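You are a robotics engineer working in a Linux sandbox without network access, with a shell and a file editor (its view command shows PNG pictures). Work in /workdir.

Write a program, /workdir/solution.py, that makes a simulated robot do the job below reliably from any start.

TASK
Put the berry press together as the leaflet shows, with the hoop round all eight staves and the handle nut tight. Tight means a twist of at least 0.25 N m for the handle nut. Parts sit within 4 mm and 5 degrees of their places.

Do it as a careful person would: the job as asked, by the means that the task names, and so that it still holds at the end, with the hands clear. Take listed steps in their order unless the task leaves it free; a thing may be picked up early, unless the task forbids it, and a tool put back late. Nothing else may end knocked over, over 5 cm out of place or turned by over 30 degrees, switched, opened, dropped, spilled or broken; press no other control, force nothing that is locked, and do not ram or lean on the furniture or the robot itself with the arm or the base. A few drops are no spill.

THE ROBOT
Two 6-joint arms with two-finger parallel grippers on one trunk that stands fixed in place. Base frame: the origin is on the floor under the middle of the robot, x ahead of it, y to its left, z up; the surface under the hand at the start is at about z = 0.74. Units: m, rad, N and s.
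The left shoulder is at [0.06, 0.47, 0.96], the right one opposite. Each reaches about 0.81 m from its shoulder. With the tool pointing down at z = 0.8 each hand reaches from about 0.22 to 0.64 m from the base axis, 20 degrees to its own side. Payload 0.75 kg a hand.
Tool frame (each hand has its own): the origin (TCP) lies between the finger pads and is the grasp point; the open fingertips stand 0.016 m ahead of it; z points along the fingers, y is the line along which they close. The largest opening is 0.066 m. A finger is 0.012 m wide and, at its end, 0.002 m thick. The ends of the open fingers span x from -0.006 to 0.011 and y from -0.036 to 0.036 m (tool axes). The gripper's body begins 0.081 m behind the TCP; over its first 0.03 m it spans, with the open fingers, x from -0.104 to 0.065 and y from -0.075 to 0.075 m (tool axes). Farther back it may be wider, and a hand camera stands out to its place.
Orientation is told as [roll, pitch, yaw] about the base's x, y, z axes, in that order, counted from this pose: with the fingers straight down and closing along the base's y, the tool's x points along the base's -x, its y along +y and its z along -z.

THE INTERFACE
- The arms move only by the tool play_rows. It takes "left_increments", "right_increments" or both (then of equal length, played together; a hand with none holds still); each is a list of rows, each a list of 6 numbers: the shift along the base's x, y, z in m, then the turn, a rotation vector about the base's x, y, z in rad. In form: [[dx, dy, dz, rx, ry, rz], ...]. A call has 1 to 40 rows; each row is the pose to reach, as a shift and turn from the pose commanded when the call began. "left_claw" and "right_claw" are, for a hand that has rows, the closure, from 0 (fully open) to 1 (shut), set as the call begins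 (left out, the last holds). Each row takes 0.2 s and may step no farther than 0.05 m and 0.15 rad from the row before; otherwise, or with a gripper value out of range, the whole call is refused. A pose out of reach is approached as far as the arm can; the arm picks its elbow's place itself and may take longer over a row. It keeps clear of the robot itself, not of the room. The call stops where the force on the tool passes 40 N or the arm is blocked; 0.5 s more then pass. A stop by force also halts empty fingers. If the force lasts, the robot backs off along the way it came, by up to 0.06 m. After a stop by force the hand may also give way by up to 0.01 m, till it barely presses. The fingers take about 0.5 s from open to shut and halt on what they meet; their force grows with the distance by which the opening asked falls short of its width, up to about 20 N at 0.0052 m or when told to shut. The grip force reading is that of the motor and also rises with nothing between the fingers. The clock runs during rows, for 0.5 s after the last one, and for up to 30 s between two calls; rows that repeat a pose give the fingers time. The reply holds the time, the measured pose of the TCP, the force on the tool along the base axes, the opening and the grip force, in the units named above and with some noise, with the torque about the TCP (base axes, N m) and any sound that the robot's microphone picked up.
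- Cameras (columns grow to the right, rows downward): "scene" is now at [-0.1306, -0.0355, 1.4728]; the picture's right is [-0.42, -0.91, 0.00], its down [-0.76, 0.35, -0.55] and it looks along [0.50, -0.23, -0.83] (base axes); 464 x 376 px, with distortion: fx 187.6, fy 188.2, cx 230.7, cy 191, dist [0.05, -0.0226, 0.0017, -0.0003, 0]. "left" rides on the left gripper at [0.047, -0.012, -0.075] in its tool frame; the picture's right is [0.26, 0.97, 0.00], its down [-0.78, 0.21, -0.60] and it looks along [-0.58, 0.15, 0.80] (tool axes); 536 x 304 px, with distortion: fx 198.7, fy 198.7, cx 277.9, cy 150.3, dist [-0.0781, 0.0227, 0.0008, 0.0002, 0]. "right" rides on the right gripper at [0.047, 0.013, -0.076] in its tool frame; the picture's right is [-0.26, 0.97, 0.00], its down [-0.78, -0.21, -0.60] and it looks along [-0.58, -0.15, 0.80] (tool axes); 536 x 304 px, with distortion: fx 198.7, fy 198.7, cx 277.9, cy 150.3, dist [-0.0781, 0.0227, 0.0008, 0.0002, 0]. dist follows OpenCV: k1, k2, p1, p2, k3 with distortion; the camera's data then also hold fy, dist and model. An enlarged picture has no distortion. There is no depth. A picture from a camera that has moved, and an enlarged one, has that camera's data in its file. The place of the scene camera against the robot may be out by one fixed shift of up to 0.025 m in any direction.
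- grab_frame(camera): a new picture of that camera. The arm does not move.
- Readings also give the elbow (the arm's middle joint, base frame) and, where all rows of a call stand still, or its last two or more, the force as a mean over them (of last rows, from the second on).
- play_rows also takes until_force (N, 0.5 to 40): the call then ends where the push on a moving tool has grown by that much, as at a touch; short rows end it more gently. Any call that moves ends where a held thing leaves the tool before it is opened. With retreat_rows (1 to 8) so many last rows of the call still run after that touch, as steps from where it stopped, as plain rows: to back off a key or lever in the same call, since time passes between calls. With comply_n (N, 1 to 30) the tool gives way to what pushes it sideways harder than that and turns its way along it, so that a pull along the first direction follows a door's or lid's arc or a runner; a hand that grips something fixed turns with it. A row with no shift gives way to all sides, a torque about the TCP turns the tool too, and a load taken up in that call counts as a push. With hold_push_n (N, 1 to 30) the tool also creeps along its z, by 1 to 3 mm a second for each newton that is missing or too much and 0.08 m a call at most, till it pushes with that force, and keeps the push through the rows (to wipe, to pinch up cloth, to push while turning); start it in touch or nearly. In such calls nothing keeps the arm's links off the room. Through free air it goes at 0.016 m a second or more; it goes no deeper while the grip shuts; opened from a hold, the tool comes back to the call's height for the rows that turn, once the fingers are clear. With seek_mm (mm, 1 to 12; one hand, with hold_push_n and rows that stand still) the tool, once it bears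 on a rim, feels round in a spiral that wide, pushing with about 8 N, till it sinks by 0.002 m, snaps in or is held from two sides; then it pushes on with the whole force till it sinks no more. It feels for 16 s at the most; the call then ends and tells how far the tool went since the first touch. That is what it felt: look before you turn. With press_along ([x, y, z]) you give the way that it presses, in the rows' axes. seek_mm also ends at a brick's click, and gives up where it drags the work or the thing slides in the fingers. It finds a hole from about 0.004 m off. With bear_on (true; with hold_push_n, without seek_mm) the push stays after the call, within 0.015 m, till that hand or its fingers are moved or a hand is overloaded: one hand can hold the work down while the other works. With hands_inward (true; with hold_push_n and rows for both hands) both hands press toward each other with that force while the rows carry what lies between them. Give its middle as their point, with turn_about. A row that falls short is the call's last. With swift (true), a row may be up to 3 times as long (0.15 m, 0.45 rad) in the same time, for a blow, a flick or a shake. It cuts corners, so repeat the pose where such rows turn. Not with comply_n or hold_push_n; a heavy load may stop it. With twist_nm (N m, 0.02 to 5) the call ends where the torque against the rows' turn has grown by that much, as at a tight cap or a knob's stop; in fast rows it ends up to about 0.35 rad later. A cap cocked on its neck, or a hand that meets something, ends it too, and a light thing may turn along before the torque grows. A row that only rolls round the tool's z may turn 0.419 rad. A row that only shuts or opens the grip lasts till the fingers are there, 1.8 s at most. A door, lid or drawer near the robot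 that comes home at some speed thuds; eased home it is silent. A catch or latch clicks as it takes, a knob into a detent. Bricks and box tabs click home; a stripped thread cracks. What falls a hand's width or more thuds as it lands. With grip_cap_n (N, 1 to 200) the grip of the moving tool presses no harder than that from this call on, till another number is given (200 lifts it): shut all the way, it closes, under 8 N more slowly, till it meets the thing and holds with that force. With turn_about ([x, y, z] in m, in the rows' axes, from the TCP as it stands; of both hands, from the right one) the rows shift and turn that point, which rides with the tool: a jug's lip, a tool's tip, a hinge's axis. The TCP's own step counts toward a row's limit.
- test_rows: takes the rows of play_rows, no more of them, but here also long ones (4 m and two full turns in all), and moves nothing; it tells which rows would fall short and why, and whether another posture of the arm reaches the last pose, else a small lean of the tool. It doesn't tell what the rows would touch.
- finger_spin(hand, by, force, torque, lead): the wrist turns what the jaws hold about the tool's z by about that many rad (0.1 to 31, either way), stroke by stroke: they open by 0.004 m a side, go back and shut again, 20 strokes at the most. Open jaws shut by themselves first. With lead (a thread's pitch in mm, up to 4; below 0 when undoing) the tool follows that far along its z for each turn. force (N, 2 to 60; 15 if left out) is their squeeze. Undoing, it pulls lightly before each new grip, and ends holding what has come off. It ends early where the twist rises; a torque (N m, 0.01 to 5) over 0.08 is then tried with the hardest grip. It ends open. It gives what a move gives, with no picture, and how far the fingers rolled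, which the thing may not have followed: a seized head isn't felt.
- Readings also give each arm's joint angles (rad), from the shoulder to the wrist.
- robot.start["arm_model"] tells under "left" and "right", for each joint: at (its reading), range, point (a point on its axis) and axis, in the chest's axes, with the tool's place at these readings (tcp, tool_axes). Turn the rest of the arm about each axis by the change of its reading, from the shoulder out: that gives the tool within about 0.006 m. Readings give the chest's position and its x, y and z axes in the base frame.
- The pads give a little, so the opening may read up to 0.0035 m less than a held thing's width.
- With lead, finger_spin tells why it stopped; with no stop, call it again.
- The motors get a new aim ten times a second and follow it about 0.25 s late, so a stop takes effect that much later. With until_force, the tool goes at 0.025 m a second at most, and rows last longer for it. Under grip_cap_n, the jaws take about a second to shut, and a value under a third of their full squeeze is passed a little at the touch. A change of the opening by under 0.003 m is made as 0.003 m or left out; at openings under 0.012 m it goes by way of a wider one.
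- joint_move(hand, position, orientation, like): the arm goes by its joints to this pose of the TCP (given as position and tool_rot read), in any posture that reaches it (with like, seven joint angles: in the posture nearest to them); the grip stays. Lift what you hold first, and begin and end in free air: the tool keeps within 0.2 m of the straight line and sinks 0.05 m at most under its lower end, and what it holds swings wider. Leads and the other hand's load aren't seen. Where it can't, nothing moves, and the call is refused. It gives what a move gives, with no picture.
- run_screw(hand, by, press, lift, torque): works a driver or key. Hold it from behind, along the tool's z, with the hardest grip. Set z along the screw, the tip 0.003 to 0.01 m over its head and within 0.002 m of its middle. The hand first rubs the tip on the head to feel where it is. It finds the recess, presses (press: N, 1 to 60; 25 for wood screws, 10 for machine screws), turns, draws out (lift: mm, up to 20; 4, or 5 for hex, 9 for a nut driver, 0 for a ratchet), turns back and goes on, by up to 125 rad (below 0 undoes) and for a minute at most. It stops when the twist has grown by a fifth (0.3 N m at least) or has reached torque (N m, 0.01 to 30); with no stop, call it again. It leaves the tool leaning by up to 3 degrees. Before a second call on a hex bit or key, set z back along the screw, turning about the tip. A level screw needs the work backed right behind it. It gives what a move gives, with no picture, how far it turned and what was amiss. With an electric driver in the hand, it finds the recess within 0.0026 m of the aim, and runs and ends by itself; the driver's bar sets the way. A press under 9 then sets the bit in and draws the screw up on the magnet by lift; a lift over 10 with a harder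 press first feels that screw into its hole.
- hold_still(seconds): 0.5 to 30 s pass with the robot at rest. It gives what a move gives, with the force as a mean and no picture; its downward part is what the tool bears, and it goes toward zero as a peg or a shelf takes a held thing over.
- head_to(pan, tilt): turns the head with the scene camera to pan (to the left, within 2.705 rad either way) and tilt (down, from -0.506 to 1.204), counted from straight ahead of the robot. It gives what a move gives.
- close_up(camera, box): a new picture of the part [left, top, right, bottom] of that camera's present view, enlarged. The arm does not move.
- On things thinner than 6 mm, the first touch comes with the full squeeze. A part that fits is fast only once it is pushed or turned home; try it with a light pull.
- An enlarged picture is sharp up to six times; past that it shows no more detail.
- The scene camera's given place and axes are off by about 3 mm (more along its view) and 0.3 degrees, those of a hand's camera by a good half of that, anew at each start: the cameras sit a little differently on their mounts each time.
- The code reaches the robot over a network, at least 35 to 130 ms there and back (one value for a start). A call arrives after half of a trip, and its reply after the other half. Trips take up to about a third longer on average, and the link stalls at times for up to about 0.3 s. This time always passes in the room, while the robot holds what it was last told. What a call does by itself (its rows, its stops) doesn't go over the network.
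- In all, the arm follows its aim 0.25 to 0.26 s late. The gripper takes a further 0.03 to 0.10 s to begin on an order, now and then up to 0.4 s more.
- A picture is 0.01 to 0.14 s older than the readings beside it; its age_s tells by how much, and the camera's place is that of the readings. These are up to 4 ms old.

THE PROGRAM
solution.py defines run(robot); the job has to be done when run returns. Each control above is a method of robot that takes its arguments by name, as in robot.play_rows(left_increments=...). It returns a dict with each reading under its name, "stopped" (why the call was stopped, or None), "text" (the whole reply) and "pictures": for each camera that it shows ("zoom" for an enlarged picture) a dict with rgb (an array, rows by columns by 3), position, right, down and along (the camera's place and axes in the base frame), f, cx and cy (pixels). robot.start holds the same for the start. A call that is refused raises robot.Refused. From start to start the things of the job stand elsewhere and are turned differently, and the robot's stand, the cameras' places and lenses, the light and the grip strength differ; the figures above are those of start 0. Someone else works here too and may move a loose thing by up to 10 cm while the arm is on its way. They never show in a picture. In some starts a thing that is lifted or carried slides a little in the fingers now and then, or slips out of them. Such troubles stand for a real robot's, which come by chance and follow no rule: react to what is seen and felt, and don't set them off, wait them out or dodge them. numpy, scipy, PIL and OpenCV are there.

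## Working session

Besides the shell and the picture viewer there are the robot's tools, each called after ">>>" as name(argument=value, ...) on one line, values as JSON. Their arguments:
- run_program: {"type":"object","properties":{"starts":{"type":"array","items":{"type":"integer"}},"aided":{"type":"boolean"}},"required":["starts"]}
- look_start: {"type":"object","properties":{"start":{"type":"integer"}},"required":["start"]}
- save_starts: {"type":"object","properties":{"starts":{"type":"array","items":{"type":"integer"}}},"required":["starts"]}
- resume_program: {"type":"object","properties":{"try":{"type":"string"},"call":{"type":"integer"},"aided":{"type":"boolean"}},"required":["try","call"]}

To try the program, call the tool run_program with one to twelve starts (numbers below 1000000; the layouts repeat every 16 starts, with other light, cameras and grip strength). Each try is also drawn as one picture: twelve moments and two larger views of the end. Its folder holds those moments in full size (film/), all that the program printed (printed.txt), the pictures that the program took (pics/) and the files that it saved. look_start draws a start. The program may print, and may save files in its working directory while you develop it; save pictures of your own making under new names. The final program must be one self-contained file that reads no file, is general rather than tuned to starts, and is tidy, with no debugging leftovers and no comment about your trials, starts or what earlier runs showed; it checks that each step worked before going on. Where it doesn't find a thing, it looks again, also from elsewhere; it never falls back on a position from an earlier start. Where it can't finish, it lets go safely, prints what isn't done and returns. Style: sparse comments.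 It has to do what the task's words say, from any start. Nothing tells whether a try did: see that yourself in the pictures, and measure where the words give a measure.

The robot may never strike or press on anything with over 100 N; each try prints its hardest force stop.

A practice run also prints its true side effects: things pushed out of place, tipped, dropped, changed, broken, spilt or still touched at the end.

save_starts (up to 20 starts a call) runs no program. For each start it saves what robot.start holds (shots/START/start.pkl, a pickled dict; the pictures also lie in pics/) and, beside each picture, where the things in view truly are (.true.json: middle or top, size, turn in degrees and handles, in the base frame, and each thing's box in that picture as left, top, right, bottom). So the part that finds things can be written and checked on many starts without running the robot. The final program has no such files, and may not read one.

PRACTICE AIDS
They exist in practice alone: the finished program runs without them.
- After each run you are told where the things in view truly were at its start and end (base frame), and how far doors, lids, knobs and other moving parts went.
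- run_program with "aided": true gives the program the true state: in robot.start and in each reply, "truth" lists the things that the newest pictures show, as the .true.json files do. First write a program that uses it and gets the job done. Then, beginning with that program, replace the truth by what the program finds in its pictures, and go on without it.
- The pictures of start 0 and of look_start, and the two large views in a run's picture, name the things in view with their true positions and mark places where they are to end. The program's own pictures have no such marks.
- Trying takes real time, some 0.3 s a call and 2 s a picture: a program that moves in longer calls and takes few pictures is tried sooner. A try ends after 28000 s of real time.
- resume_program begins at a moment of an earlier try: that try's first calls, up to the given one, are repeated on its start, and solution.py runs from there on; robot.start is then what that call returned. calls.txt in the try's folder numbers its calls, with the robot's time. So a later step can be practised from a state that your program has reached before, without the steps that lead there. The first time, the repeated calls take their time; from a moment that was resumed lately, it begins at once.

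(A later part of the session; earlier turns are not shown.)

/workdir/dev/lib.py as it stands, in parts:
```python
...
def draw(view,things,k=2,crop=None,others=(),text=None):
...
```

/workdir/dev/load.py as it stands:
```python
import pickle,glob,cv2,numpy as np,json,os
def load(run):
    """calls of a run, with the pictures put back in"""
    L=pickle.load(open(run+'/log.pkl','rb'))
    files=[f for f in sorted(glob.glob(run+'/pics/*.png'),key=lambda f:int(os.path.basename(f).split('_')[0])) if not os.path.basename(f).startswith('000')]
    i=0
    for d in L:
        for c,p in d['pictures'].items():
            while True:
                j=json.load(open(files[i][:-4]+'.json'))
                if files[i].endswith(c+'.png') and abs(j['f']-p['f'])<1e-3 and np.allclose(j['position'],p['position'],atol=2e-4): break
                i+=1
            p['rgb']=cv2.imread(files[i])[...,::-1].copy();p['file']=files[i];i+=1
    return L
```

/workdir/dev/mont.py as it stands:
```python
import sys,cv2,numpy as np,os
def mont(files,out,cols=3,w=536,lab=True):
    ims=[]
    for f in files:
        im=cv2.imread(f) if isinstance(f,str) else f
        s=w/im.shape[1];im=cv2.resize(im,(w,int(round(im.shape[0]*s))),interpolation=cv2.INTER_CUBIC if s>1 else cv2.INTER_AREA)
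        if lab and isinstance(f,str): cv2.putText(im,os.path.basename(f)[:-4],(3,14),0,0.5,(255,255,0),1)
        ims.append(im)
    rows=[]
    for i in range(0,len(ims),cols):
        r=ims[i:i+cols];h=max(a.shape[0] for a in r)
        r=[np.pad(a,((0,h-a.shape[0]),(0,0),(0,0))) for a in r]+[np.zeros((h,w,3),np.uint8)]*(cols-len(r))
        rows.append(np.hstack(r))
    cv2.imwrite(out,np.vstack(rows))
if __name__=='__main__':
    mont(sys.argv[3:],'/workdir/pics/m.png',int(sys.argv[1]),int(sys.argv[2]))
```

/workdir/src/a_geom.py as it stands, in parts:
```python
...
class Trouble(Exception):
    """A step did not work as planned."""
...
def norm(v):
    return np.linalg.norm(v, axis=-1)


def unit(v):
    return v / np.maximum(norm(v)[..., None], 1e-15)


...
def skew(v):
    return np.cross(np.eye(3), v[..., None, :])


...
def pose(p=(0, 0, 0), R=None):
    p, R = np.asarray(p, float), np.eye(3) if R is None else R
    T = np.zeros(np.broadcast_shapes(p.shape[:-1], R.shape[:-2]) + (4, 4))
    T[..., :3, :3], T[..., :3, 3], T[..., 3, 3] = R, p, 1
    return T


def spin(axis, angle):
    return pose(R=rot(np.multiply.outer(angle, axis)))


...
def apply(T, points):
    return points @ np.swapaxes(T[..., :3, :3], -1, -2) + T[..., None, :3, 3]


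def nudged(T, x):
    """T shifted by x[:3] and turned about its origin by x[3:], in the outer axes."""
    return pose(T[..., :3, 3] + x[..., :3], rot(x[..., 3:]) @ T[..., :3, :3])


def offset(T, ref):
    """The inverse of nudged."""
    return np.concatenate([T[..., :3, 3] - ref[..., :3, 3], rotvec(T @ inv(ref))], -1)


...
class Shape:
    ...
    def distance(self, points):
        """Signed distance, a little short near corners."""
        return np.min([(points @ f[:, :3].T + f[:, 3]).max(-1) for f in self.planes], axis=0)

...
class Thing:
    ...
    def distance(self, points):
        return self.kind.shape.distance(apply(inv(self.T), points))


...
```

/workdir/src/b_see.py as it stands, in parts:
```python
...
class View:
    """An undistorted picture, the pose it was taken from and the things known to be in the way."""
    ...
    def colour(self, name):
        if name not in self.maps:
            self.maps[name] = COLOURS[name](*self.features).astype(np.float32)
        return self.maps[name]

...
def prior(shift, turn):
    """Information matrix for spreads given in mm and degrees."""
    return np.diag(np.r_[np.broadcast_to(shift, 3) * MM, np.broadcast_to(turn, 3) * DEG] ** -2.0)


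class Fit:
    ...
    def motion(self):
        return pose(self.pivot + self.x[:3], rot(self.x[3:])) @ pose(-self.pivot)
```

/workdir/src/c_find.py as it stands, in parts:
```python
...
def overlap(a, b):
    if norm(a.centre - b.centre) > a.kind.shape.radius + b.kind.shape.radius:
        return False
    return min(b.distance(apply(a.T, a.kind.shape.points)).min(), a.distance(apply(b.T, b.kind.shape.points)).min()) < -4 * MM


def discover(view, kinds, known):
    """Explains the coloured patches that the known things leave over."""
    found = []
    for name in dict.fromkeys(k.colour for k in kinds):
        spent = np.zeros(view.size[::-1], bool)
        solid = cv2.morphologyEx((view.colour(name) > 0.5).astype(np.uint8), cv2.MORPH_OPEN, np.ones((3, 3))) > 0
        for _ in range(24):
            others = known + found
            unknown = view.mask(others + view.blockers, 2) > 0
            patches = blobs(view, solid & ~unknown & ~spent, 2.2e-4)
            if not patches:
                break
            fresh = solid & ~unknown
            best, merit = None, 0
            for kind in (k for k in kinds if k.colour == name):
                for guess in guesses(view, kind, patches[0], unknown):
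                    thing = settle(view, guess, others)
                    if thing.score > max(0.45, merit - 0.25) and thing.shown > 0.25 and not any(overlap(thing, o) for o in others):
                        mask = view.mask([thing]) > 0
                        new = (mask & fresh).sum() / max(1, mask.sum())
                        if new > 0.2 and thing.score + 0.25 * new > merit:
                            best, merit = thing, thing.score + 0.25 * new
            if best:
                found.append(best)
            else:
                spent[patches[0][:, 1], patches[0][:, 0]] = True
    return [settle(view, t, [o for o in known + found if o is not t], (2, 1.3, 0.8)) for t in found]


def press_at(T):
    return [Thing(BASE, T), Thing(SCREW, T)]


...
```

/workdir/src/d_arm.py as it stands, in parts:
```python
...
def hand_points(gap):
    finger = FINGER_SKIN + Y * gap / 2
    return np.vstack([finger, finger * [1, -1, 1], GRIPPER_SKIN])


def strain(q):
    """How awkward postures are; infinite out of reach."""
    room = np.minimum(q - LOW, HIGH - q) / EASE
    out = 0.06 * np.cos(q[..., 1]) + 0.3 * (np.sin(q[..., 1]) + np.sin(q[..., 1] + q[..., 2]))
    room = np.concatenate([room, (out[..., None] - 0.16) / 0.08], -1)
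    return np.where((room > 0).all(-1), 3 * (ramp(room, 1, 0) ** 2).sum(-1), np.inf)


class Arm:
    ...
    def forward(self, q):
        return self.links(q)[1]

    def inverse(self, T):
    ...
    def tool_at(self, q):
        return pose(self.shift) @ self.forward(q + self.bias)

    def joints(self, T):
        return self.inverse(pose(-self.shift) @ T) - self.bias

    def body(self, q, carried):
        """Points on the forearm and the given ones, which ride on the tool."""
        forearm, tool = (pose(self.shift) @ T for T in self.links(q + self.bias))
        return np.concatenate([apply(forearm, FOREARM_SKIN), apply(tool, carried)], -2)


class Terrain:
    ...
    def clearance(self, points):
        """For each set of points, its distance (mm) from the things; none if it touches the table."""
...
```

View /workdir/pics/m.png

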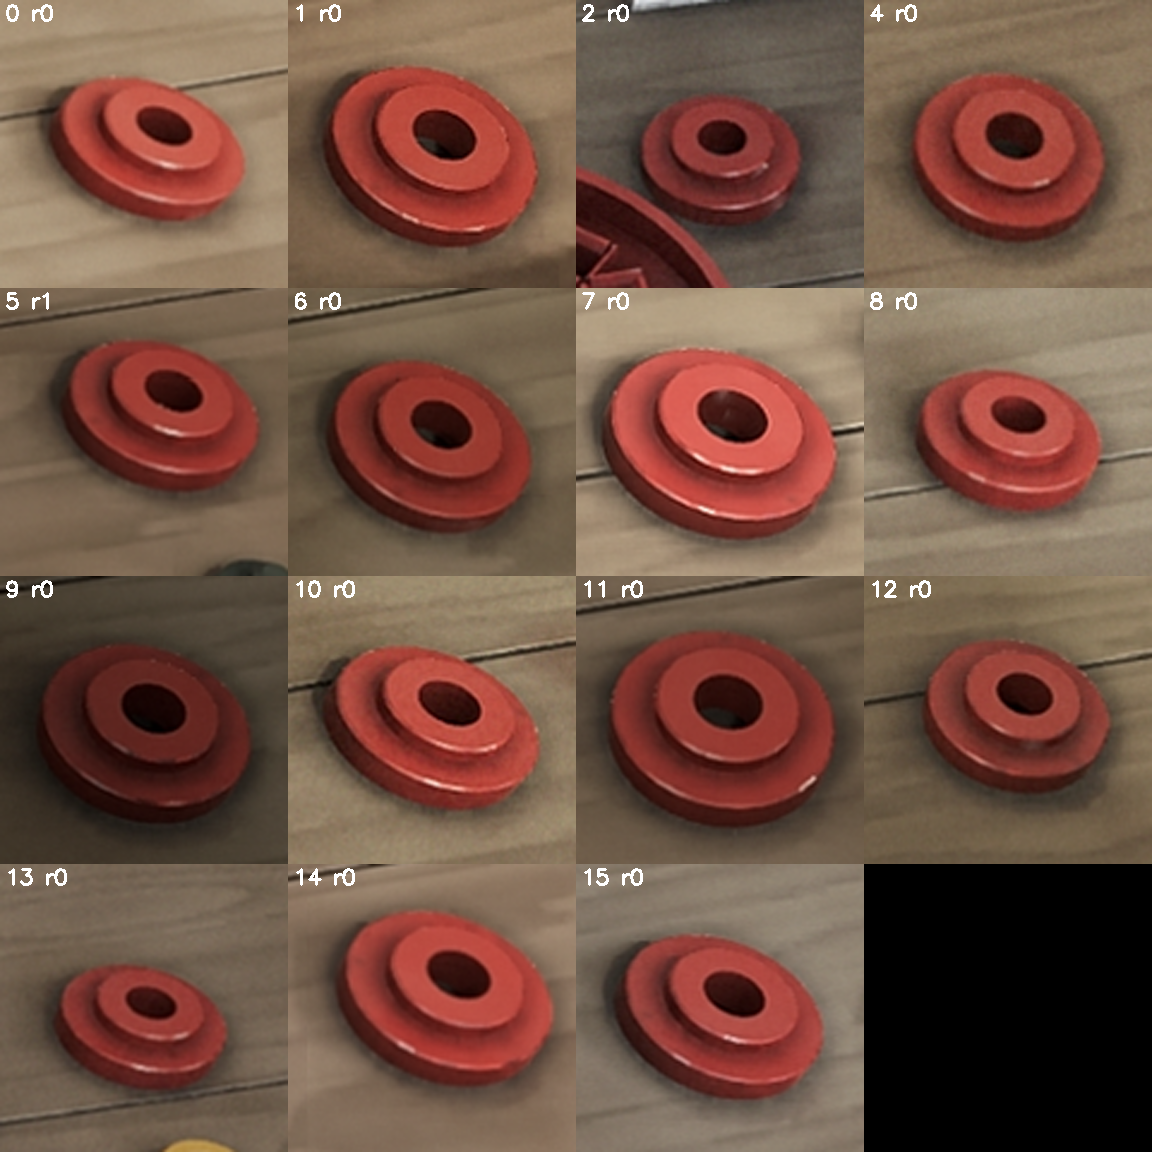

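```bash
cd /workdir && export OMP_NUM_THREADS=1 OPENBLAS_NUM_THREADS=1; python3 - <<'E'
s=open('src/c_find.py').read()
s=s.replace('''                    if thing.score > max(0.45, merit - 0.25) and thing.shown > 0.25 and not any(overlap(thing, o) for o in others):
                        mask = view.mask([thing]) > 0
                        new = (mask & fresh).sum() / max(1, mask.sum())
                        if new > 0.2 and thing.score + 0.25 * new > merit:
                            best, merit = thing, thing.score + 0.25 * new
''','''                    if thing.score > max(0.45, merit - 0.25) and thing.shown > 0.25 and not any(overlap(thing, o) for o in others):
                        mask = view.mask([thing]) > 0
                        new = (mask & fresh).sum() / max(1, mask.sum())
                        worth = thing.score + 0.25 * new - 0.1 * (thing.T[2, 2] < -0.5)
                        if new > 0.2 and worth > merit:
                            best, merit = thing, worth
''')
s=s.replace('''    if norm(a.centre - b.centre) > a.kind.shape.radius + b.kind.shape.radius:
        return False
    return min(b.distance(apply(a.T, a.kind.shape.points)).min(), a.distance(apply(b.T, b.kind.shape.points)).min()) < -4 * MM
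''','''    if norm(a.centre - b.centre) > a.kind.shape.radius + b.kind.shape.radius:
        return False
    depth = -min(b.distance(apply(a.T, a.kind.shape.points)).min(), a.distance(apply(b.T, b.kind.shape.points)).min())
    return depth > (12 if RACK in (a.kind, b.kind) else 4) * MM
''')
open('src/c_find.py','w').write(s)
E
cd dev; python3 t_survey.py 0 2 5 9 11 12 | cut -c1-250; python3 - <<'E'
import cv2,numpy as np
ims=[cv2.imread('/workdir/pics/sv%d.png'%s)[150:750,300:1100] for s in (0,2,9,11)]
cv2.imwrite('/workdir/pics/m.png',np.vstack([np.hstack(ims[:2]),np.hstack(ims[2:])]))
E
```

```text
0 t 2 7 B [ 0.48 -0.32] dz 3.1 yaw -0.3 maxerr [1.5  0.66] minscore 0.77 leaf [ 0.7  -0.82] | rack [ 0.52 -0.02] r0 y-0 0.73 | peg [ 0.42 -0.73] r0 y-9 0.95
2 t 2 6 B [ 0.45 -0.14] dz -3.0 yaw 0.4 maxerr [3.54 1.15] minscore 0.81 leaf [ 0.64 -0.64] | peg [ 0.38 -0.55] r0 y-3 0.87
5 t 2 5 B [ 0.42 -0.25] dz 4.5 yaw -0.2 maxerr [1.73 1.3 ] minscore 0.81 leaf [ 0.66 -0.73] | rack [0.46 0.05] r0 y-0 0.76 | peg [ 0.36 -0.66] r0 y-7 0.94
9 t 2 6 B [ 0.5  -0.18] dz -2.4 yaw -0.1 maxerr [ 5.12 31.29] minscore 0.54 leaf [ 0.74 -0.68] | rack [0.54 0.12] r0 y-0 0.83 | peg [ 0.44 -0.59] r0 y-2 0.96
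11 t 2 7 B [ 0.5  -0.03] dz -0.4 yaw -0.0 maxerr [2.05 1.83] minscore 0.77 leaf [ 0.71 -0.53] MISS basket stave [0.454, 0.423, 0.746] | rack [0.54 0.27] r0 y0 0.75 | peg [ 0.43 -0.44] r0 y-1 0.86
12 t 2 6 B [ 0.5  -0.16] dz 7.9 yaw 0.6 maxerr [3.56 1.26] minscore 0.79 leaf [ 0.72 -0.66] MISS basket stave [0.437, 0.205, 0.79] | rack [0.53 0.14] r0 y0 0.76 | peg [ 0.43 -0.57] r0 y-2 0.97
```

View /workdir/pics/m.png

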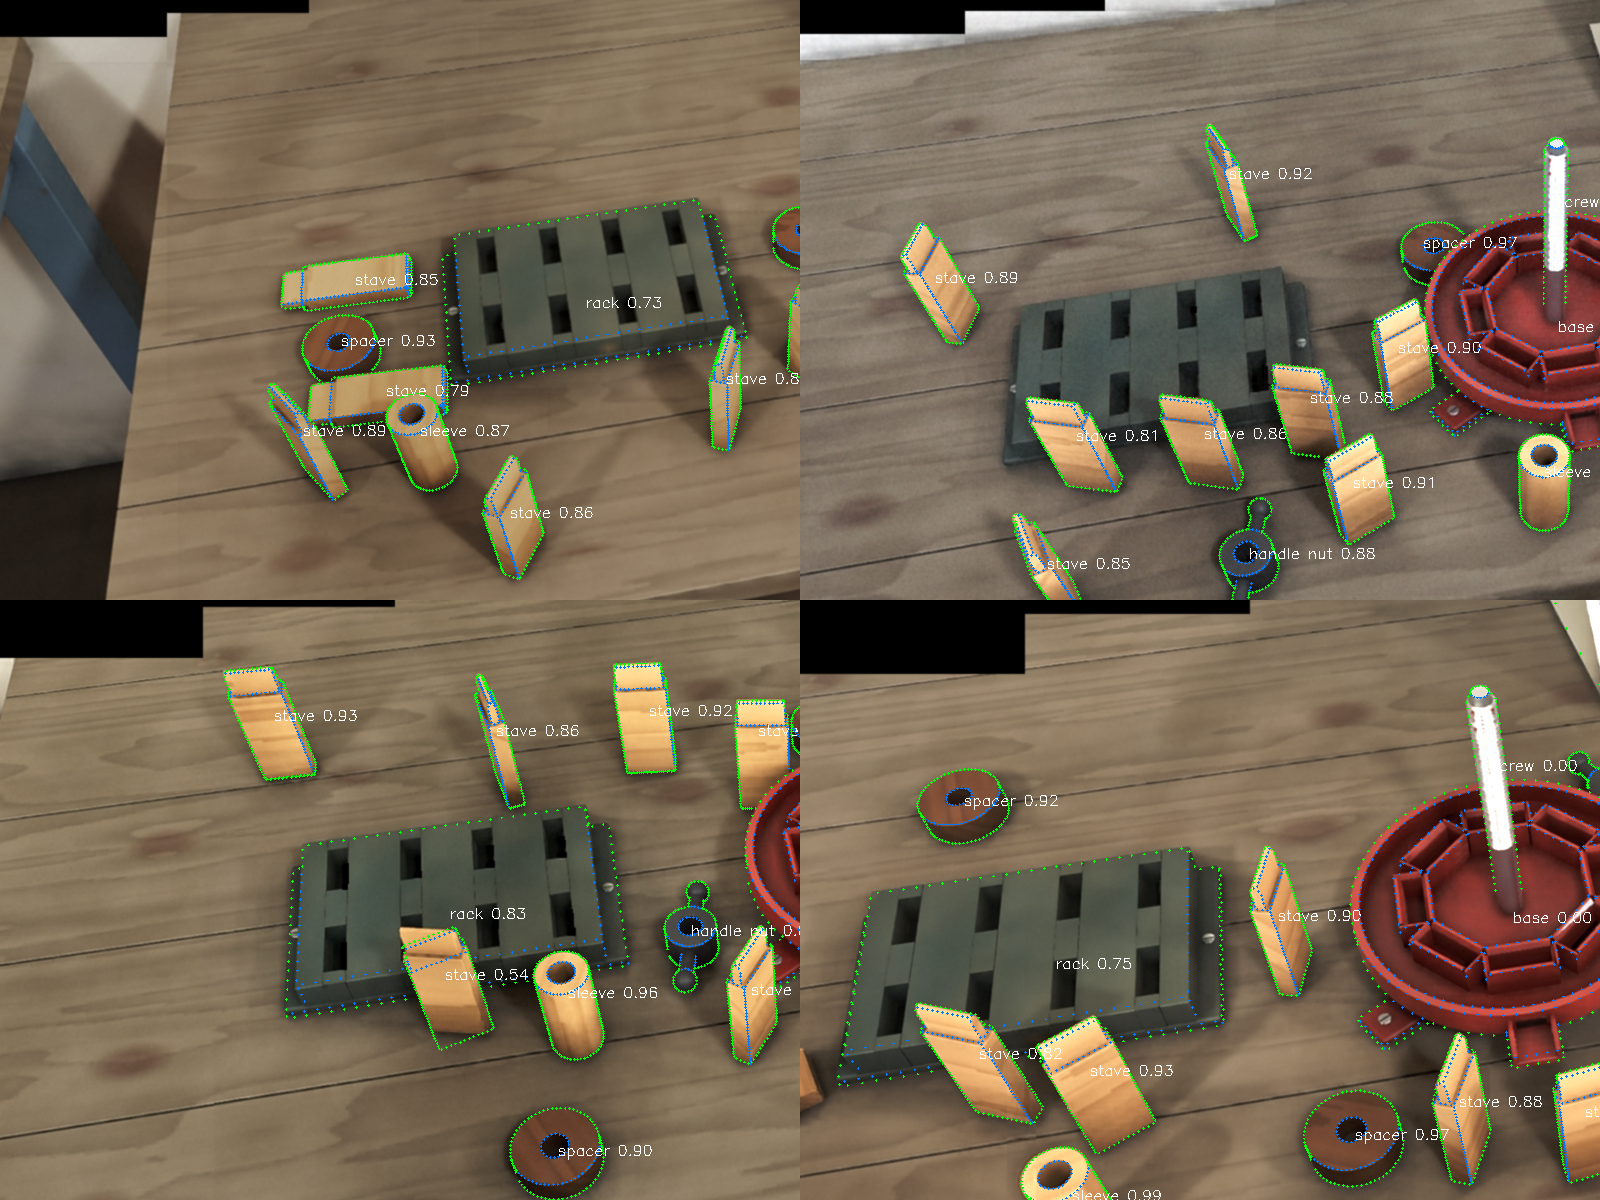

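```bash
cd /workdir && export OMP_NUM_THREADS=1 OPENBLAS_NUM_THREADS=1; python3 - <<'E'
s=open('src/c_find.py').read()
s=s.replace('''    for name in dict.fromkeys(k.colour for k in kinds):
''','''    for name in ("wood", "walnut", "red", "brass", "green", "iron", "wood", "walnut"):
''')
s=s.replace('''def discover(view, kinds, known):
    """Explains the coloured patches that the known things leave over."""''','''def discover(view, kinds, known):
    """Explains the coloured patches that the known things leave over; later finds may account for hidden halves."""''')
s=s.replace('''        for _ in range(24):
''','''        for _ in range(24 * any(k.colour == name for k in kinds)):
''')
open('src/c_find.py','w').write(s)
E
cd dev; python3 t_survey.py | cut -c1-250
```

```text
0 t 2 7 B [ 0.48 -0.32] dz 3.1 yaw -0.3 maxerr [1.5  0.66] minscore 0.77 leaf [ 0.7  -0.82] | rack [ 0.52 -0.02] r0 y-0 0.74 | peg [ 0.42 -0.73] r0 y-9 0.95
1 t 2 6 B [ 0.43 -0.16] dz -0.5 yaw 0.2 maxerr [1.4  1.85] minscore 0.84 leaf [ 0.66 -0.65] | rack [0.46 0.14] r0 y-0 0.83 | peg [ 0.36 -0.57] r0 y-3 0.96
2 t 2 6 B [ 0.45 -0.14] dz -3.0 yaw 0.4 maxerr [3.54 1.15] minscore 0.81 leaf [ 0.64 -0.64] | rack [0.48 0.16] r0 y0 0.67 | peg [ 0.38 -0.55] r0 y-3 0.87
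3 t 2 6 B [ 0.43 -0.35] dz 1.0 yaw -0.2 maxerr [1.26 1.82] minscore 0.74 leaf [ 0.6  -0.85] MISS thrust head [0.278, -0.855, 0.748] | rack [ 0.47 -0.05] r0 y-0 0.82 | peg [ 0.37 -0.76] r0 y-9 0.97
4 t 2 6 B [ 0.5  -0.01] dz -2.2 yaw -0.1 maxerr [2.01 1.1 ] minscore 0.78 leaf [ 0.72 -0.43] | rack [0.53 0.29] r0 y-0 0.70 | peg [ 0.43 -0.42] r0 y-8 0.95
5 t 2 5 B [ 0.42 -0.25] dz 4.5 yaw -0.2 maxerr [1.73 1.3 ] minscore 0.81 leaf [ 0.66 -0.73] | rack [0.46 0.05] r0 y-0 0.76 | peg [ 0.36 -0.66] r0 y-7 0.94
6 t 2 6 B [ 0.42 -0.14] dz -2.0 yaw 0.1 maxerr [2.03 0.96] minscore 0.71 leaf [ 0.64 -0.63] | rack [0.46 0.16] r0 y-0 0.81 | peg [ 0.35 -0.55] r0 y-2 0.93
7 t 2 6 B [ 0.44 -0.19] dz -1.0 yaw 0.1 maxerr [1.17 1.17] minscore 0.78 leaf [ 0.69 -0.68] | rack [0.48 0.11] r0 y0 0.87 | peg [ 0.38 -0.6 ] r0 y-7 0.97
8 t 2 6 B [ 0.45 -0.13] dz 0.8 yaw 0.6 maxerr [4.61 1.3 ] minscore 0.82 leaf [ 0.7  -0.57] | rack [0.49 0.17] r0 y1 0.81 | peg [ 0.39 -0.54] r0 y1 0.94
9 t 2 6 B [ 0.5  -0.18] dz -2.4 yaw -0.1 maxerr [2.38 0.6 ] minscore 0.81 leaf [ 0.74 -0.68] | rack [0.54 0.12] r0 y-0 0.82 | peg [ 0.44 -0.59] r0 y-2 0.96
10 t 2 6 B [ 0.46 -0.21] dz 0.5 yaw -0.3 maxerr [3.89 1.  ] minscore 0.82 leaf [ 0.67 -0.68] | rack [0.5  0.09] r0 y-0 0.82 | peg [ 0.39 -0.62] r0 y-6 0.92
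11 t 2 7 B [ 0.5  -0.03] dz -0.4 yaw -0.0 maxerr [2.05 1.83] minscore 0.77 leaf [ 0.71 -0.53] MISS basket stave [0.454, 0.423, 0.746] | rack [0.54 0.27] r0 y0 0.75 | peg [ 0.43 -0.44] r0 y-1 0.86
12 t 2 6 B [ 0.5  -0.16] dz 7.9 yaw 0.6 maxerr [3.7  1.26] minscore 0.79 leaf [ 0.72 -0.66] | rack [0.53 0.14] r0 y0 0.84 | peg [ 0.43 -0.57] r0 y-2 0.97
13 t 2 6 B [ 0.49 -0.32] dz -2.3 yaw -0.3 maxerr [1.9 1.8] minscore 0.81 leaf [ 0.7  -0.81] | rack [ 0.53 -0.02] r0 y-0 0.77 | peg [ 0.42 -0.72] r0 y-14 0.95
14 t 2 6 B [ 0.45 -0.13] dz 8.2 yaw 0.2 maxerr [1.6 1.6] minscore 0.81 leaf [ 0.7  -0.63] | rack [0.49 0.17] r0 y0 0.84 | peg [ 0.39 -0.54] r0 y-0 0.96
15 t 2 6 B [ 0.49 -0.32] dz -0.3 yaw 0.1 maxerr [1.87 1.42] minscore 0.85 leaf [ 0.7  -0.81] | rack [ 0.52 -0.02] r0 y0 0.78 | peg [ 0.42 -0.72] r0 y-8 0.93
```

```bash
cd /workdir && cat > src/f_hand.py <<'E'


# ---------------------------------------------------------------- the hands and their cameras

def camera_pose(picture):
    axes = np.array([picture[k] for k in ("right", "down", "along")]).T
    return pose(picture["position"], Rotation.from_matrix(axes).as_matrix())


def pixels_of(lens, T, points):
    local = apply(inv(T), points)
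    return local[:, :2] / local[:, 2:].clip(0.01) * lens["f"] + [lens["cx"], lens["cy"]]


def close_up(robot, camera, pixels, margin):
    size = np.array(robot.start["pictures"][camera]["rgb"].shape[1::-1])
    low, high = (pixels.min(0) - margin).clip(0, size), (pixels.max(0) + margin).clip(0, size)
    half = size / 2 * np.clip(((high - low) / size).max(), 1 / 6, 1)
    middle = ((low + high) / 2).clip(half, size - half)
    return robot.close_up(camera=camera, box=np.r_[middle - half, middle + half].clip(0).tolist())["pictures"]["zoom"]


def corners_of(things):
    return np.vstack([apply(t.T, t.kind.shape.corners) for t in things])


class Hand(Arm):
    def __init__(self, robot, name):
        super().__init__(name)
        self.robot, self.lens = robot, robot.start["pictures"][name]
        self.slack, self.tint, self.held = np.zeros(6), None, None
        self.read(robot.start)
        self.given_mount = self.mount = inv(self.forward(self.q)) @ camera_pose(self.lens)

    def read(self, reply):
        turn = Rotation.from_euler("xyz", reply[self.name + "_tool_rot"]).as_matrix()
        self.q = self.inverse(pose(reply[self.name + "_position"], turn @ DOWN))
        self.gap, self.reply = reply[self.name + "_finger_gap"], reply

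    @property
    def tool(self):
        return self.tool_at(self.q)

    @property
    def load(self):
        return Thing(self.held.kind, self.tool @ self.held.T)

    @property
    def fingers(self):
        return [Thing(kind, self.tool @ pose(Y * side * self.gap / 2)) for kind, side in zip(FINGERS, (1, -1))]

    def play(self, path, opening=None, **options):
        """Follows postures, one a row, aiming past them by the joints' play; tells why it stopped, if it did."""
        q, slack, aims = self.q, self.slack, [self.q + self.slack]
        for goal in path:
            slack = slack + np.clip(2.5 * (goal - q), np.minimum(0, -0.8 * PLAY - slack), np.maximum(0, 0.8 * PLAY - slack))
            step, q = offset(self.forward(goal + slack), self.forward(aims[-1])), goal
            aims += list(np.linspace(aims[-1], goal + slack, int(max(norm(step[:3]) / 0.046, norm(step[3:]) / 0.14)) + 2)[1:])
        if opening is not None:
            options[self.name + "_claw"] = float(np.clip(1 - opening / 0.066, 0, 1))
        rows = offset(self.forward(np.array(aims[1:])), self.forward(aims[0]))
        self.read(self.robot.play_rows(**{self.name + "_increments": rows.tolist()}, **options))
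        self.slack = np.zeros(6) if self.reply["stopped"] else np.clip(aims[-1] - self.q, -PLAY, PLAY)
        return self.reply["stopped"]

    def follow(self, path, opening=None):
        path = np.vstack([path, path[-1:]])
        for part in np.array_split(path, len(path) // 28 + 1):
            if self.play(part, opening):
                raise Trouble(f"the {self.name} arm was stopped on its way: {self.reply['stopped']}")
            if norm(offset(self.tool, self.tool_at(part[-1]))[:3]) > 0.04:
                raise Trouble(f"the {self.name} arm fell short")

    def slide(self, T, speed=0.05, **options):
        """Moves the tool in a straight line."""
        step = offset(T, self.tool)
        n = min(30, int(max(norm(step[:3]) / speed / 0.2, norm(step[3:]) / 0.1)) + 1)
        return self.play(self.joints(nudged(self.tool, np.outer(np.arange(1, n + 1) / n, step))), **options)

    def miss(self, T, point):
        return (apply(self.tool, point) - apply(T, point))[0]

    def servo(self, T, point=TIP, within=(0.7, 0.7, 1.0), **options):
        """Corrects the tool until a point that rides with it lies within so many mm of its place."""
        for _ in range(5):
            if norm(self.miss(T, point) / within) < MM and norm(offset(self.tool, T)[3:]) < 0.9 * DEG:
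                return
            if self.play([self.joints(T)], **options):
                return

    def grip(self, opening):
        self.play([self.q] * 3, opening)

    def look(self, points, margin=14):
        picture = close_up(self.robot, self.name, pixels_of(self.lens, self.tool @ self.mount, points), margin)
        self.q = self.inverse(camera_pose(picture) @ inv(self.given_mount))
        view = View(picture["rgb"], self.tool @ self.mount, picture["f"], (picture["cx"], picture["cy"]), self.fingers, self.tint)
        self.tint = view.tint if self.tint is None else self.tint
        return view


class Calibration:
    """Finds the arms' joint errors, the cameras' mounts and the scene's shift from sightings of the base."""

    SPREAD = np.r_[np.array([20, 20, 8]) * MM, 0.5 * DEG, np.tile(np.r_[[2.5 * DEG] * 6, [1.5 * MM] * 3, [0.2 * DEG] * 3], 2)]

    def __init__(self, hands, base):
        self.hands, self.surveyed, self.x = hands, base, np.zeros(len(self.SPREAD))
        self.sightings = {hand: [] for hand in hands}

    def add(self, hand, view, fit, base):
        lever = np.eye(6)
        lever[:3, 3:] = -skew(fit.pivot - view.eye)
        noise = inv(fit.info + prior(50, 10)) + lever @ inv(prior(0.4, 0.12)) @ lever.T
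        middle = inv(base) @ pose(fit.pivot)
        self.sightings[hand].append((hand.q, inv(view.T) @ fit.motion @ pose(fit.pivot), middle, np.linalg.cholesky(inv(noise)).T))
        self.x = least_squares(self.misfit, self.x, loss="soft_l1", f_scale=2.5, max_nfev=12).x
        self.misfit(self.x)

    def misfit(self, x):
        errors = x * self.SPREAD
        self.base, misfits = self.surveyed @ spin(Z, errors[3]), [x]
        for hand, own in zip(self.hands, errors[4:].reshape(2, 12)):
            hand.shift, hand.bias, hand.mount = errors[:3], own[:6], nudged(hand.given_mount, own[6:])
            if self.sightings[hand]:
                q, seen, middle, weight = map(np.array, zip(*self.sightings[hand]))
                misfits.append((weight @ offset(hand.tool_at(q) @ hand.mount @ seen, self.base @ middle)[..., None]).ravel())
        return np.concatenate(misfits)


def sight_base(view, base, others):
    """Fits the base in a view whose own pose may be far out."""
    press, tries = press_at(base), []
    red = cv2.morphologyEx((view.colour("red") > 0.5).astype(np.uint8), cv2.MORPH_OPEN, np.ones((3, 3)))
    n, _, stats, middles = cv2.connectedComponentsWithStats(red)
    starts = [np.zeros(6)]
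    if n > 1:
        ray = view.T[:3, :3] @ np.r_[(middles[1 + stats[1:, 4].argmax()] - view.centre) / view.f, 1]
        to = press[0].centre + Z * 0.015 - view.eye
        starts += [np.r_[unit(ray) * norm(to) - to, np.cross(unit(to), unit(ray)) / 2 + Z * yaw * DEG] for yaw in (-6, 0, 6)]
    for start in starts:
        tries.append(Fit([view], press, prior(25, 4), (10, 7, 5, 3.5, 2.5, 1.5, 1, 0.7), others=others, start=start))
    return max(tries, key=lambda fit: fit.seen * (fit.support - 0.3))


def lookouts(hand, target, distances, terrain, floor):
    """Postures from which a hand's camera has a point in clear view."""
    random = np.random.default_rng(0)
    n, to = 1500, target - hand.shoulder
    R = (spin(Z, np.arctan2(to[1], to[0]) + random.uniform(-1.2, 1.2, n)) @ spin(Y, random.uniform(-1.2, 0.2, n))
         @ pose(R=DOWN) @ spin(Z, random.uniform(-2.5, 2.5, n)))
    ahead = hand.mount[:3, 3] + np.outer(random.uniform(*distances, n), unit(np.array([-0.3, -5 * hand.mount[1, 3], 1])))
    q = hand.joints(pose(target) @ R @ pose(-ahead))
    q = q[strain(q) < 1.5]
    points = hand.body(q, hand_points(0.066)[::3])
    roomy = np.min([terrain.clearance(points + shift * 0.03) for shift in (X, Y, -Y)], axis=0) >= 20
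    return q[roomy & (points[..., 2].min(1) > floor)]
E
cat > dev/t_cal.py <<'E'
from lib import *
class R: pass
for run in ('007_start8','007_start4'):
    L=load('/workdir/runs/'+run);s=int(run.split('start')[1]);st=pickle.load(open('/workdir/shots/%d/start.pkl'%s,'rb'))
    B=pickle.load(open('world%d.pkl'%s,'rb'))[0]
    r=R();r.start=st;hands=[Hand(r,n) for n in('left','right')];cal=Calibration(hands,B);cal.misfit(cal.x)
    for h in hands[::-1]:
        V=[d['pictures']['zoom'] for d in L if d['tag']==h.name][:22]
        for i,p in enumerate(V):
            t=time.time();h.q=h.inverse(camera_pose(p)@inv(h.given_mount));h.gap=.066
            v=View(p['rgb'],h.tool@h.mount,p['f'],(p['cx'],p['cy']),h.fingers,h.tint);h.tint=v.tint if h.tint is None else h.tint
            f=sight_base(v,cal.base,[])
            if i<7 and f.support>.4: cal.add(h,v,f,cal.base)
            if i<12 or norm(f.x[:3])>.002: print(h.name,i,'sup %.2f seen %d'%(f.support,f.seen),f.x[:3]*1e3,f.x[3:]/DEG,'%.1f'%(time.time()-t))
        print(h.bias/DEG,h.shift*1e3,offset(h.mount,h.given_mount)*1e3)
E
export OMP_NUM_THREADS=1 OPENBLAS_NUM_THREADS=1; cd dev; python3 t_cal.py
```

```text
right 0 sup 0.52 seen 456 [-26.02 -32.08 -36.16] [-3.86  3.44 -2.67] 0.5
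right 1 sup 0.67 seen 452 [-10.87 -20.94   4.06] [-1.51  0.57  0.81] 0.4
right 2 sup 0.48 seen 470 [13.53  2.66 -7.46] [0.72 0.51 3.75] 0.4
right 3 sup 0.87 seen 469 [-2.55  0.52 17.59] [ 0.91 -0.25  1.41] 0.4
right 4 sup 0.67 seen 483 [ 2.25 -0.15  8.5 ] [-5.83  0.97 -1.19] 0.4
right 5 sup 0.88 seen 444 [ 2.53  5.5  11.74] [ 1.76 -0.17  1.33] 0.4
right 6 sup 0.91 seen 423 [-2.24  0.42  5.05] [ 1.17 -0.45  0.39] 0.4
right 7 sup 0.92 seen 409 [-1.29  0.52  2.27] [0.81 0.03 0.26] 0.3
right 8 sup 0.91 seen 450 [-1.56  4.98  1.94] [1.17 0.11 0.19] 0.3
right 9 sup 0.88 seen 467 [ 8.17 -1.2   5.94] [ 1.34 -1.77 -1.07] 0.3
right 10 sup 0.90 seen 424 [ 2.79 -3.67  3.03] [ 0.38 -0.98  0.18] 0.3
right 11 sup 0.92 seen 437 [-4.05  4.42  1.14] [0.85 0.48 0.1 ] 0.3
right 12 sup 0.98 seen 350 [-0.14 -2.92  2.56] [-0.13 -0.07 -0.15] 0.3
right 13 sup 0.94 seen 448 [2.31 4.34 3.43] [ 1.27 -0.53  0.15] 0.3
right 14 sup 0.88 seen 484 [2.2  4.86 1.15] [ 1.07 -0.22  0.78] 0.3
right 15 sup 0.91 seen 460 [-2.33  5.48  2.15] [1.16 0.08 0.34] 0.3
right 16 sup 0.90 seen 391 [-2.7   1.28  1.1 ] [0.63 0.57 0.13] 0.3
right 17 sup 0.88 seen 445 [4.17 3.61 6.12] [ 1.24 -0.89 -0.27] 0.3
right 18 sup 0.91 seen 346 [-0.28  2.04  2.82] [ 0.93 -0.15  0.05] 0.3
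right 20 sup 0.89 seen 469 [0.58 4.83 1.51] [ 1.14 -0.09  0.64] 0.3
right 21 sup 0.90 seen 457 [-4.53 -4.07 -6.59] [0.02 0.82 1.02] 0.3
[-0.78  0.08 -0.67  2.37 -3.69 -3.21] [-6.43 11.32  0.1 ] [ 1.18 -1.73 -2.52 -9.22 -5.22  0.15]
left 0 sup 0.83 seen 485 [-10.29   0.5   -5.21] [ 2.8  -1.19 -2.3 ] 0.6
left 1 sup 0.83 seen 487 [-4.13 -0.15  1.94] [-0.1  -0.13 -0.21] 0.5
left 2 sup 0.87 seen 470 [0.09 0.38 0.41] [ 0.1  -0.26  0.35] 0.4
left 3 sup 0.77 seen 506 [-0.22  0.51  2.34] [ 0.03 -0.06 -0.78] 0.4
left 4 sup 0.79 seen 488 [2.18 0.48 0.19] [ 0.22 -0.08  0.31] 0.5
left 5 sup 0.91 seen 490 [-0.03 -0.6  -0.05] [-0.03 -0.13  0.24] 0.4
left 6 sup 0.88 seen 471 [-0.24 -0.52 -0.05] [-0.01 -0.04  0.25] 0.4
left 7 sup 0.86 seen 459 [-0.08  1.51 -0.97] [ 0.27  0.24 -0.22] 0.3
left 8 sup 0.85 seen 484 [ 0.75  0.98 -0.01] [ 0.33 -0.07  0.12] 0.3
left 9 sup 0.85 seen 489 [-0.81 -0.08 -0.22] [0.01 0.03 0.11] 0.3
left 10 sup 0.81 seen 489 [-1.05  1.63 -1.37] [ 0.09  0.08 -0.1 ] 0.3
left 11 sup 0.77 seen 501 [ 0.92  4.11 -2.05] [ 0.61  0.19 -0.35] 0.3
left 12 sup 0.77 seen 505 [-1.2   2.68 -2.46] [ 0.32  0.15 -0.38] 0.3
left 13 sup 0.83 seen 487 [ 1.16  2.3  -1.54] [ 0.35 -0.21  0.17] 0.3
left 14 sup 0.82 seen 489 [-1.24  1.49 -0.82] [ 0.13  0.1  -0.07] 0.3
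left 15 sup 0.91 seen 468 [ 1.3   1.5  -0.39] [ 0.5  -0.17  0.04] 0.3
left 18 sup 0.73 seen 509 [ 0.31  3.   -3.02] [ 0.27  0.26 -0.48] 0.3
left 21 sup 0.85 seen 481 [-0.31  2.1  -0.9 ] [ 0.57 -0.02  0.09] 0.3
[ 1.54 -0.93  0.84 -1.51 -1.69 -1.99] [-5.33 12.15 -0.79] [-0.23  1.14 -0.34 -0.36  1.55 -0.48]
right 0 sup 0.84 seen 488 [ 3.29 12.82 -6.61] [-0.92 -0.73 -0.43] 0.5
right 1 sup 0.84 seen 420 [-0.45 -6.01 -2.35] [-0.05  0.71  0.13] 0.4
right 2 sup 0.84 seen 498 [ 0.36 -0.99  0.35] [-0.33 -0.02 -0.29] 0.4
right 3 sup 0.91 seen 458 [-1.06 -1.05 -1.34] [-0.18  0.08 -0.12] 0.4
right 4 sup 0.90 seen 480 [-0.39 -1.14  0.04] [ 0.07  0.16 -0.09] 0.4
right 5 sup 0.83 seen 473 [-0.15  0.38 -1.58] [ 0.16 -0.18  0.18] 0.4
right 6 sup 0.90 seen 490 [0.29 0.78 0.32] [0.18 0.13 0.1 ] 0.4
right 7 sup 0.93 seen 430 [-0.27  0.53 -0.54] [-0.06  0.1   0.04] 0.3
right 8 sup 0.89 seen 427 [ 0.06 -0.01 -0.28] [-0.04  0.09 -0.07] 0.3
right 9 sup 0.92 seen 463 [-0.08  0.42  0.16] [-0.14  0.05  0.15] 0.3
right 10 sup 0.86 seen 469 [-0.12  0.89 -0.36] [0.35 0.04 0.14] 0.3
right 11 sup 0.92 seen 474 [ 0.08 -0.01  0.28] [-0.16  0.04  0.03] 0.3
[-0.39  0.4  -0.6   0.94  0.58 -0.6 ] [  0.99 -15.14   2.27] [ 1.82  0.98 -1.39 -2.56 -2.37 -0.21]
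left 0 sup 0.88 seen 459 [-11.77   3.43  -2.89] [-0.07  2.75  0.17] 0.6
left 1 sup 0.88 seen 477 [ 0.44 -0.31  0.97] [-0.14 -0.04  0.26] 0.5
left 2 sup 0.88 seen 369 [ 0.42  0.07 -0.06] [ 0.24  0.04 -0.45] 0.4
left 3 sup 0.85 seen 458 [-0.86  1.41 -0.18] [ 0.13 -0.    0.38] 0.5
left 4 sup 0.91 seen 465 [-1.14  0.67 -0.59] [-0.11  0.17 -0.5 ] 0.4
left 5 sup 0.83 seen 480 [ 1.01  0.68 -0.31] [0.39 0.04 0.4 ] 0.4
left 6 sup 0.87 seen 464 [-0.01  0.27  0.12] [ 0.02 -0.06  0.09] 0.4
left 7 sup 0.78 seen 495 [ 0.82 -1.25  1.99] [-0.06 -0.1  -0.28] 0.3
left 8 sup 0.85 seen 475 [ 0.69 -0.26  0.23] [ 0.07 -0.07  0.13] 0.3
left 9 sup 0.92 seen 458 [0.22 1.24 0.01] [ 0.04  0.11 -0.2 ] 0.3
left 10 sup 0.91 seen 442 [-0.39  0.05 -0.4 ] [ 0.01  0.13 -0.23] 0.3
left 11 sup 0.84 seen 393 [ 0.29  1.06 -0.53] [ 0.06  0.09 -0.22] 0.3
left 18 sup 0.81 seen 504 [ 0.4   1.89 -0.7 ] [0.18 0.05 0.46] 0.3
[-1.25 -0.1  -0.19  2.24 -1.56 -0.71] [ -0.04 -13.01   0.33] [ 0.97 -0.7  -0.12  0.05 -2.21  0.04]
```

```bash
cd /workdir/dev && cat > /tmp/a.py <<'E'
import sys;sys.path.insert(0,'/workdir/dev')
from lib import *
class R: pass
run='007_start8'
L=load('/workdir/runs/'+run);s=8;st=pickle.load(open('/workdir/shots/%d/start.pkl'%s,'rb'))
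B=pickle.load(open('world%d.pkl'%s,'rb'))[0]
r=R();r.start=st;hands=[Hand(r,n) for n in('left','right')];ims=[]
for h in hands[::-1]:
    V=[d['pictures']['zoom'] for d in L if d['tag']==h.name][:22]
    for i,p in enumerate(V):
        h.q=h.inverse(camera_pose(p)@inv(h.given_mount));h.gap=.066
        v=View(p['rgb'],h.tool@h.mount,p['f'],(p['cx'],p['cy']),h.fingers,h.tint);h.tint=v.tint if h.tint is None else h.tint
        f=sight_base(v,B,[])
        print(h.name,i,'sup %.2f seen %d'%(f.support,f.seen),f.x[:3]*1e3,f.x[3:]/DEG)
        if f.support<.72: ims.append(draw(v,press_at(f.motion@B),1))
ims=(ims+[ims[0]*0]*3)[:6]
cv2.imwrite('/workdir/pics/m.png',np.vstack([np.hstack(ims[:3]),np.hstack(ims[3:])]))
E
export OMP_NUM_THREADS=1 OPENBLAS_NUM_THREADS=1; python3 /tmp/a.py
```

```text
right 0 sup 0.52 seen 456 [-26.02 -32.08 -36.16] [-3.86  3.44 -2.67]
right 1 sup 0.91 seen 461 [-18.57 -57.15  -7.  ] [-4.8   2.07 -2.15]
right 2 sup 0.84 seen 454 [ -9.99 -48.04  -3.44] [-3.78  1.06 -1.77]
right 3 sup 0.29 seen 462 [-12.79 -27.24   3.  ] [-3.79  1.52  1.97]
right 4 sup 0.53 seen 469 [-28.93 -33.28 -34.92] [-3.82  3.53 -2.68]
right 5 sup 0.35 seen 466 [-18.52 -41.41  -5.38] [-3.77  2.9  -3.01]
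right 6 sup 0.50 seen 420 [-15.02 -45.32 -37.41] [-6.64  1.88 -4.65]
right 7 sup 0.88 seen 412 [-13.54 -42.29  -5.16] [-3.44  1.65 -2.12]
right 8 sup 0.49 seen 479 [-11.54 -51.36 -31.72] [-5.56  3.86 -4.7 ]
right 9 sup 0.39 seen 477 [-46.7  -28.24 -22.41] [-4.11  1.91  1.83]
right 10 sup 0.51 seen 415 [-18.76 -39.69 -30.26] [-6.39 -0.37 -1.68]
right 11 sup 0.60 seen 425 [ -4.08 -54.42 -13.9 ] [-4.05 -1.59 -5.99]
right 12 sup 0.71 seen 362 [ -9.04 -40.59 -11.97] [ 0.56  2.67 -2.39]
right 13 sup 0.45 seen 441 [-21.85 -43.8  -10.82] [-1.39 -0.33 -1.71]
right 14 sup 0.42 seen 483 [-14.12 -45.06 -16.88] [-2.27  3.45  3.05]
right 15 sup 0.82 seen 458 [-11.69 -48.92  -9.14] [-1.92 -1.87 -2.25]
right 16 sup 0.90 seen 391 [ -5.13 -44.29  -5.27] [-3.61  0.74 -2.35]
right 17 sup 0.42 seen 452 [-26.61 -34.35 -41.74] [-0.85  4.38 -2.87]
right 18 sup 0.91 seen 346 [-14.62 -43.39  -8.12] [-3.71  1.78 -1.91]
right 19 sup 0.40 seen 466 [-20.41 -29.23   8.21] [-0.45  1.38  3.75]
right 20 sup 0.36 seen 479 [-24.58 -44.5   -7.1 ] [-3.93  3.39 -0.01]
right 21 sup 0.36 seen 438 [-33.43 -47.48   9.73] [-7.1   1.55  1.13]
left 0 sup 0.83 seen 485 [ -3.88 -10.82  -5.3 ] [ 2.79 -1.19 -2.14]
left 1 sup 0.82 seen 487 [-15.04 -10.33 -12.57] [ 1.86 -0.78 -2.86]
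left 2 sup 0.87 seen 462 [ -8.13 -14.44  -9.13] [ 2.47 -1.65 -2.93]
left 3 sup 0.43 seen 504 [-23.18   2.22 -11.97] [ 2.23 -0.15  1.57]
left 4 sup 0.81 seen 486 [-13.37  -5.62 -13.78] [ 2.45 -0.63 -2.57]
left 5 sup 0.91 seen 490 [ 3.12 -7.48 -2.39] [ 2.9  -1.9  -1.53]
left 6 sup 0.88 seen 479 [-0.45 -8.42 -6.45] [ 2.8  -1.6  -1.96]
left 7 sup 0.85 seen 457 [-6.77 -7.98 -8.5 ] [ 3.07 -0.79 -2.34]
left 8 sup 0.85 seen 480 [-11.79  -4.49 -12.65] [ 2.86 -0.47 -2.24]
left 9 sup 0.85 seen 489 [ -3.58 -10.8   -6.87] [ 2.4  -1.37 -2.23]
left 10 sup 0.53 seen 498 [ -4.28 -15.29 -13.52] [ 1.02  2.11 -2.11]
left 11 sup 0.77 seen 501 [ 1.08 -5.74  0.3 ] [ 3.29 -1.66 -1.38]
left 12 sup 0.77 seen 505 [ -3.17 -12.25  -5.65] [ 3.13 -1.88 -2.51]
left 13 sup 0.83 seen 482 [ -9.35  -4.05 -18.12] [ 3.58 -1.2  -2.46]
left 14 sup 0.58 seen 496 [ -1.75 -19.23 -17.58] [-0.18  1.81 -1.72]
left 15 sup 0.90 seen 467 [ -3.51  -1.13 -11.15] [ 3.49 -1.12 -1.91]
left 16 sup 0.86 seen 461 [-10.59  -2.8  -15.99] [ 3.04 -0.85 -2.74]
left 17 sup 0.56 seen 471 [ -8.25 -17.73 -19.74] [-0.71  2.42 -2.14]
left 18 sup 0.73 seen 507 [ -0.72 -11.25  -1.64] [ 2.98 -1.62 -2.13]
left 19 sup 0.58 seen 440 [ -6.29 -17.83 -20.07] [ 0.01  1.85 -1.79]
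left 20 sup 0.56 seen 481 [-10.83 -14.74 -18.77] [ 0.37  2.96 -2.62]
left 21 sup 0.85 seen 481 [-11.73  -4.53 -12.77] [ 3.06 -0.6  -2.34]
```

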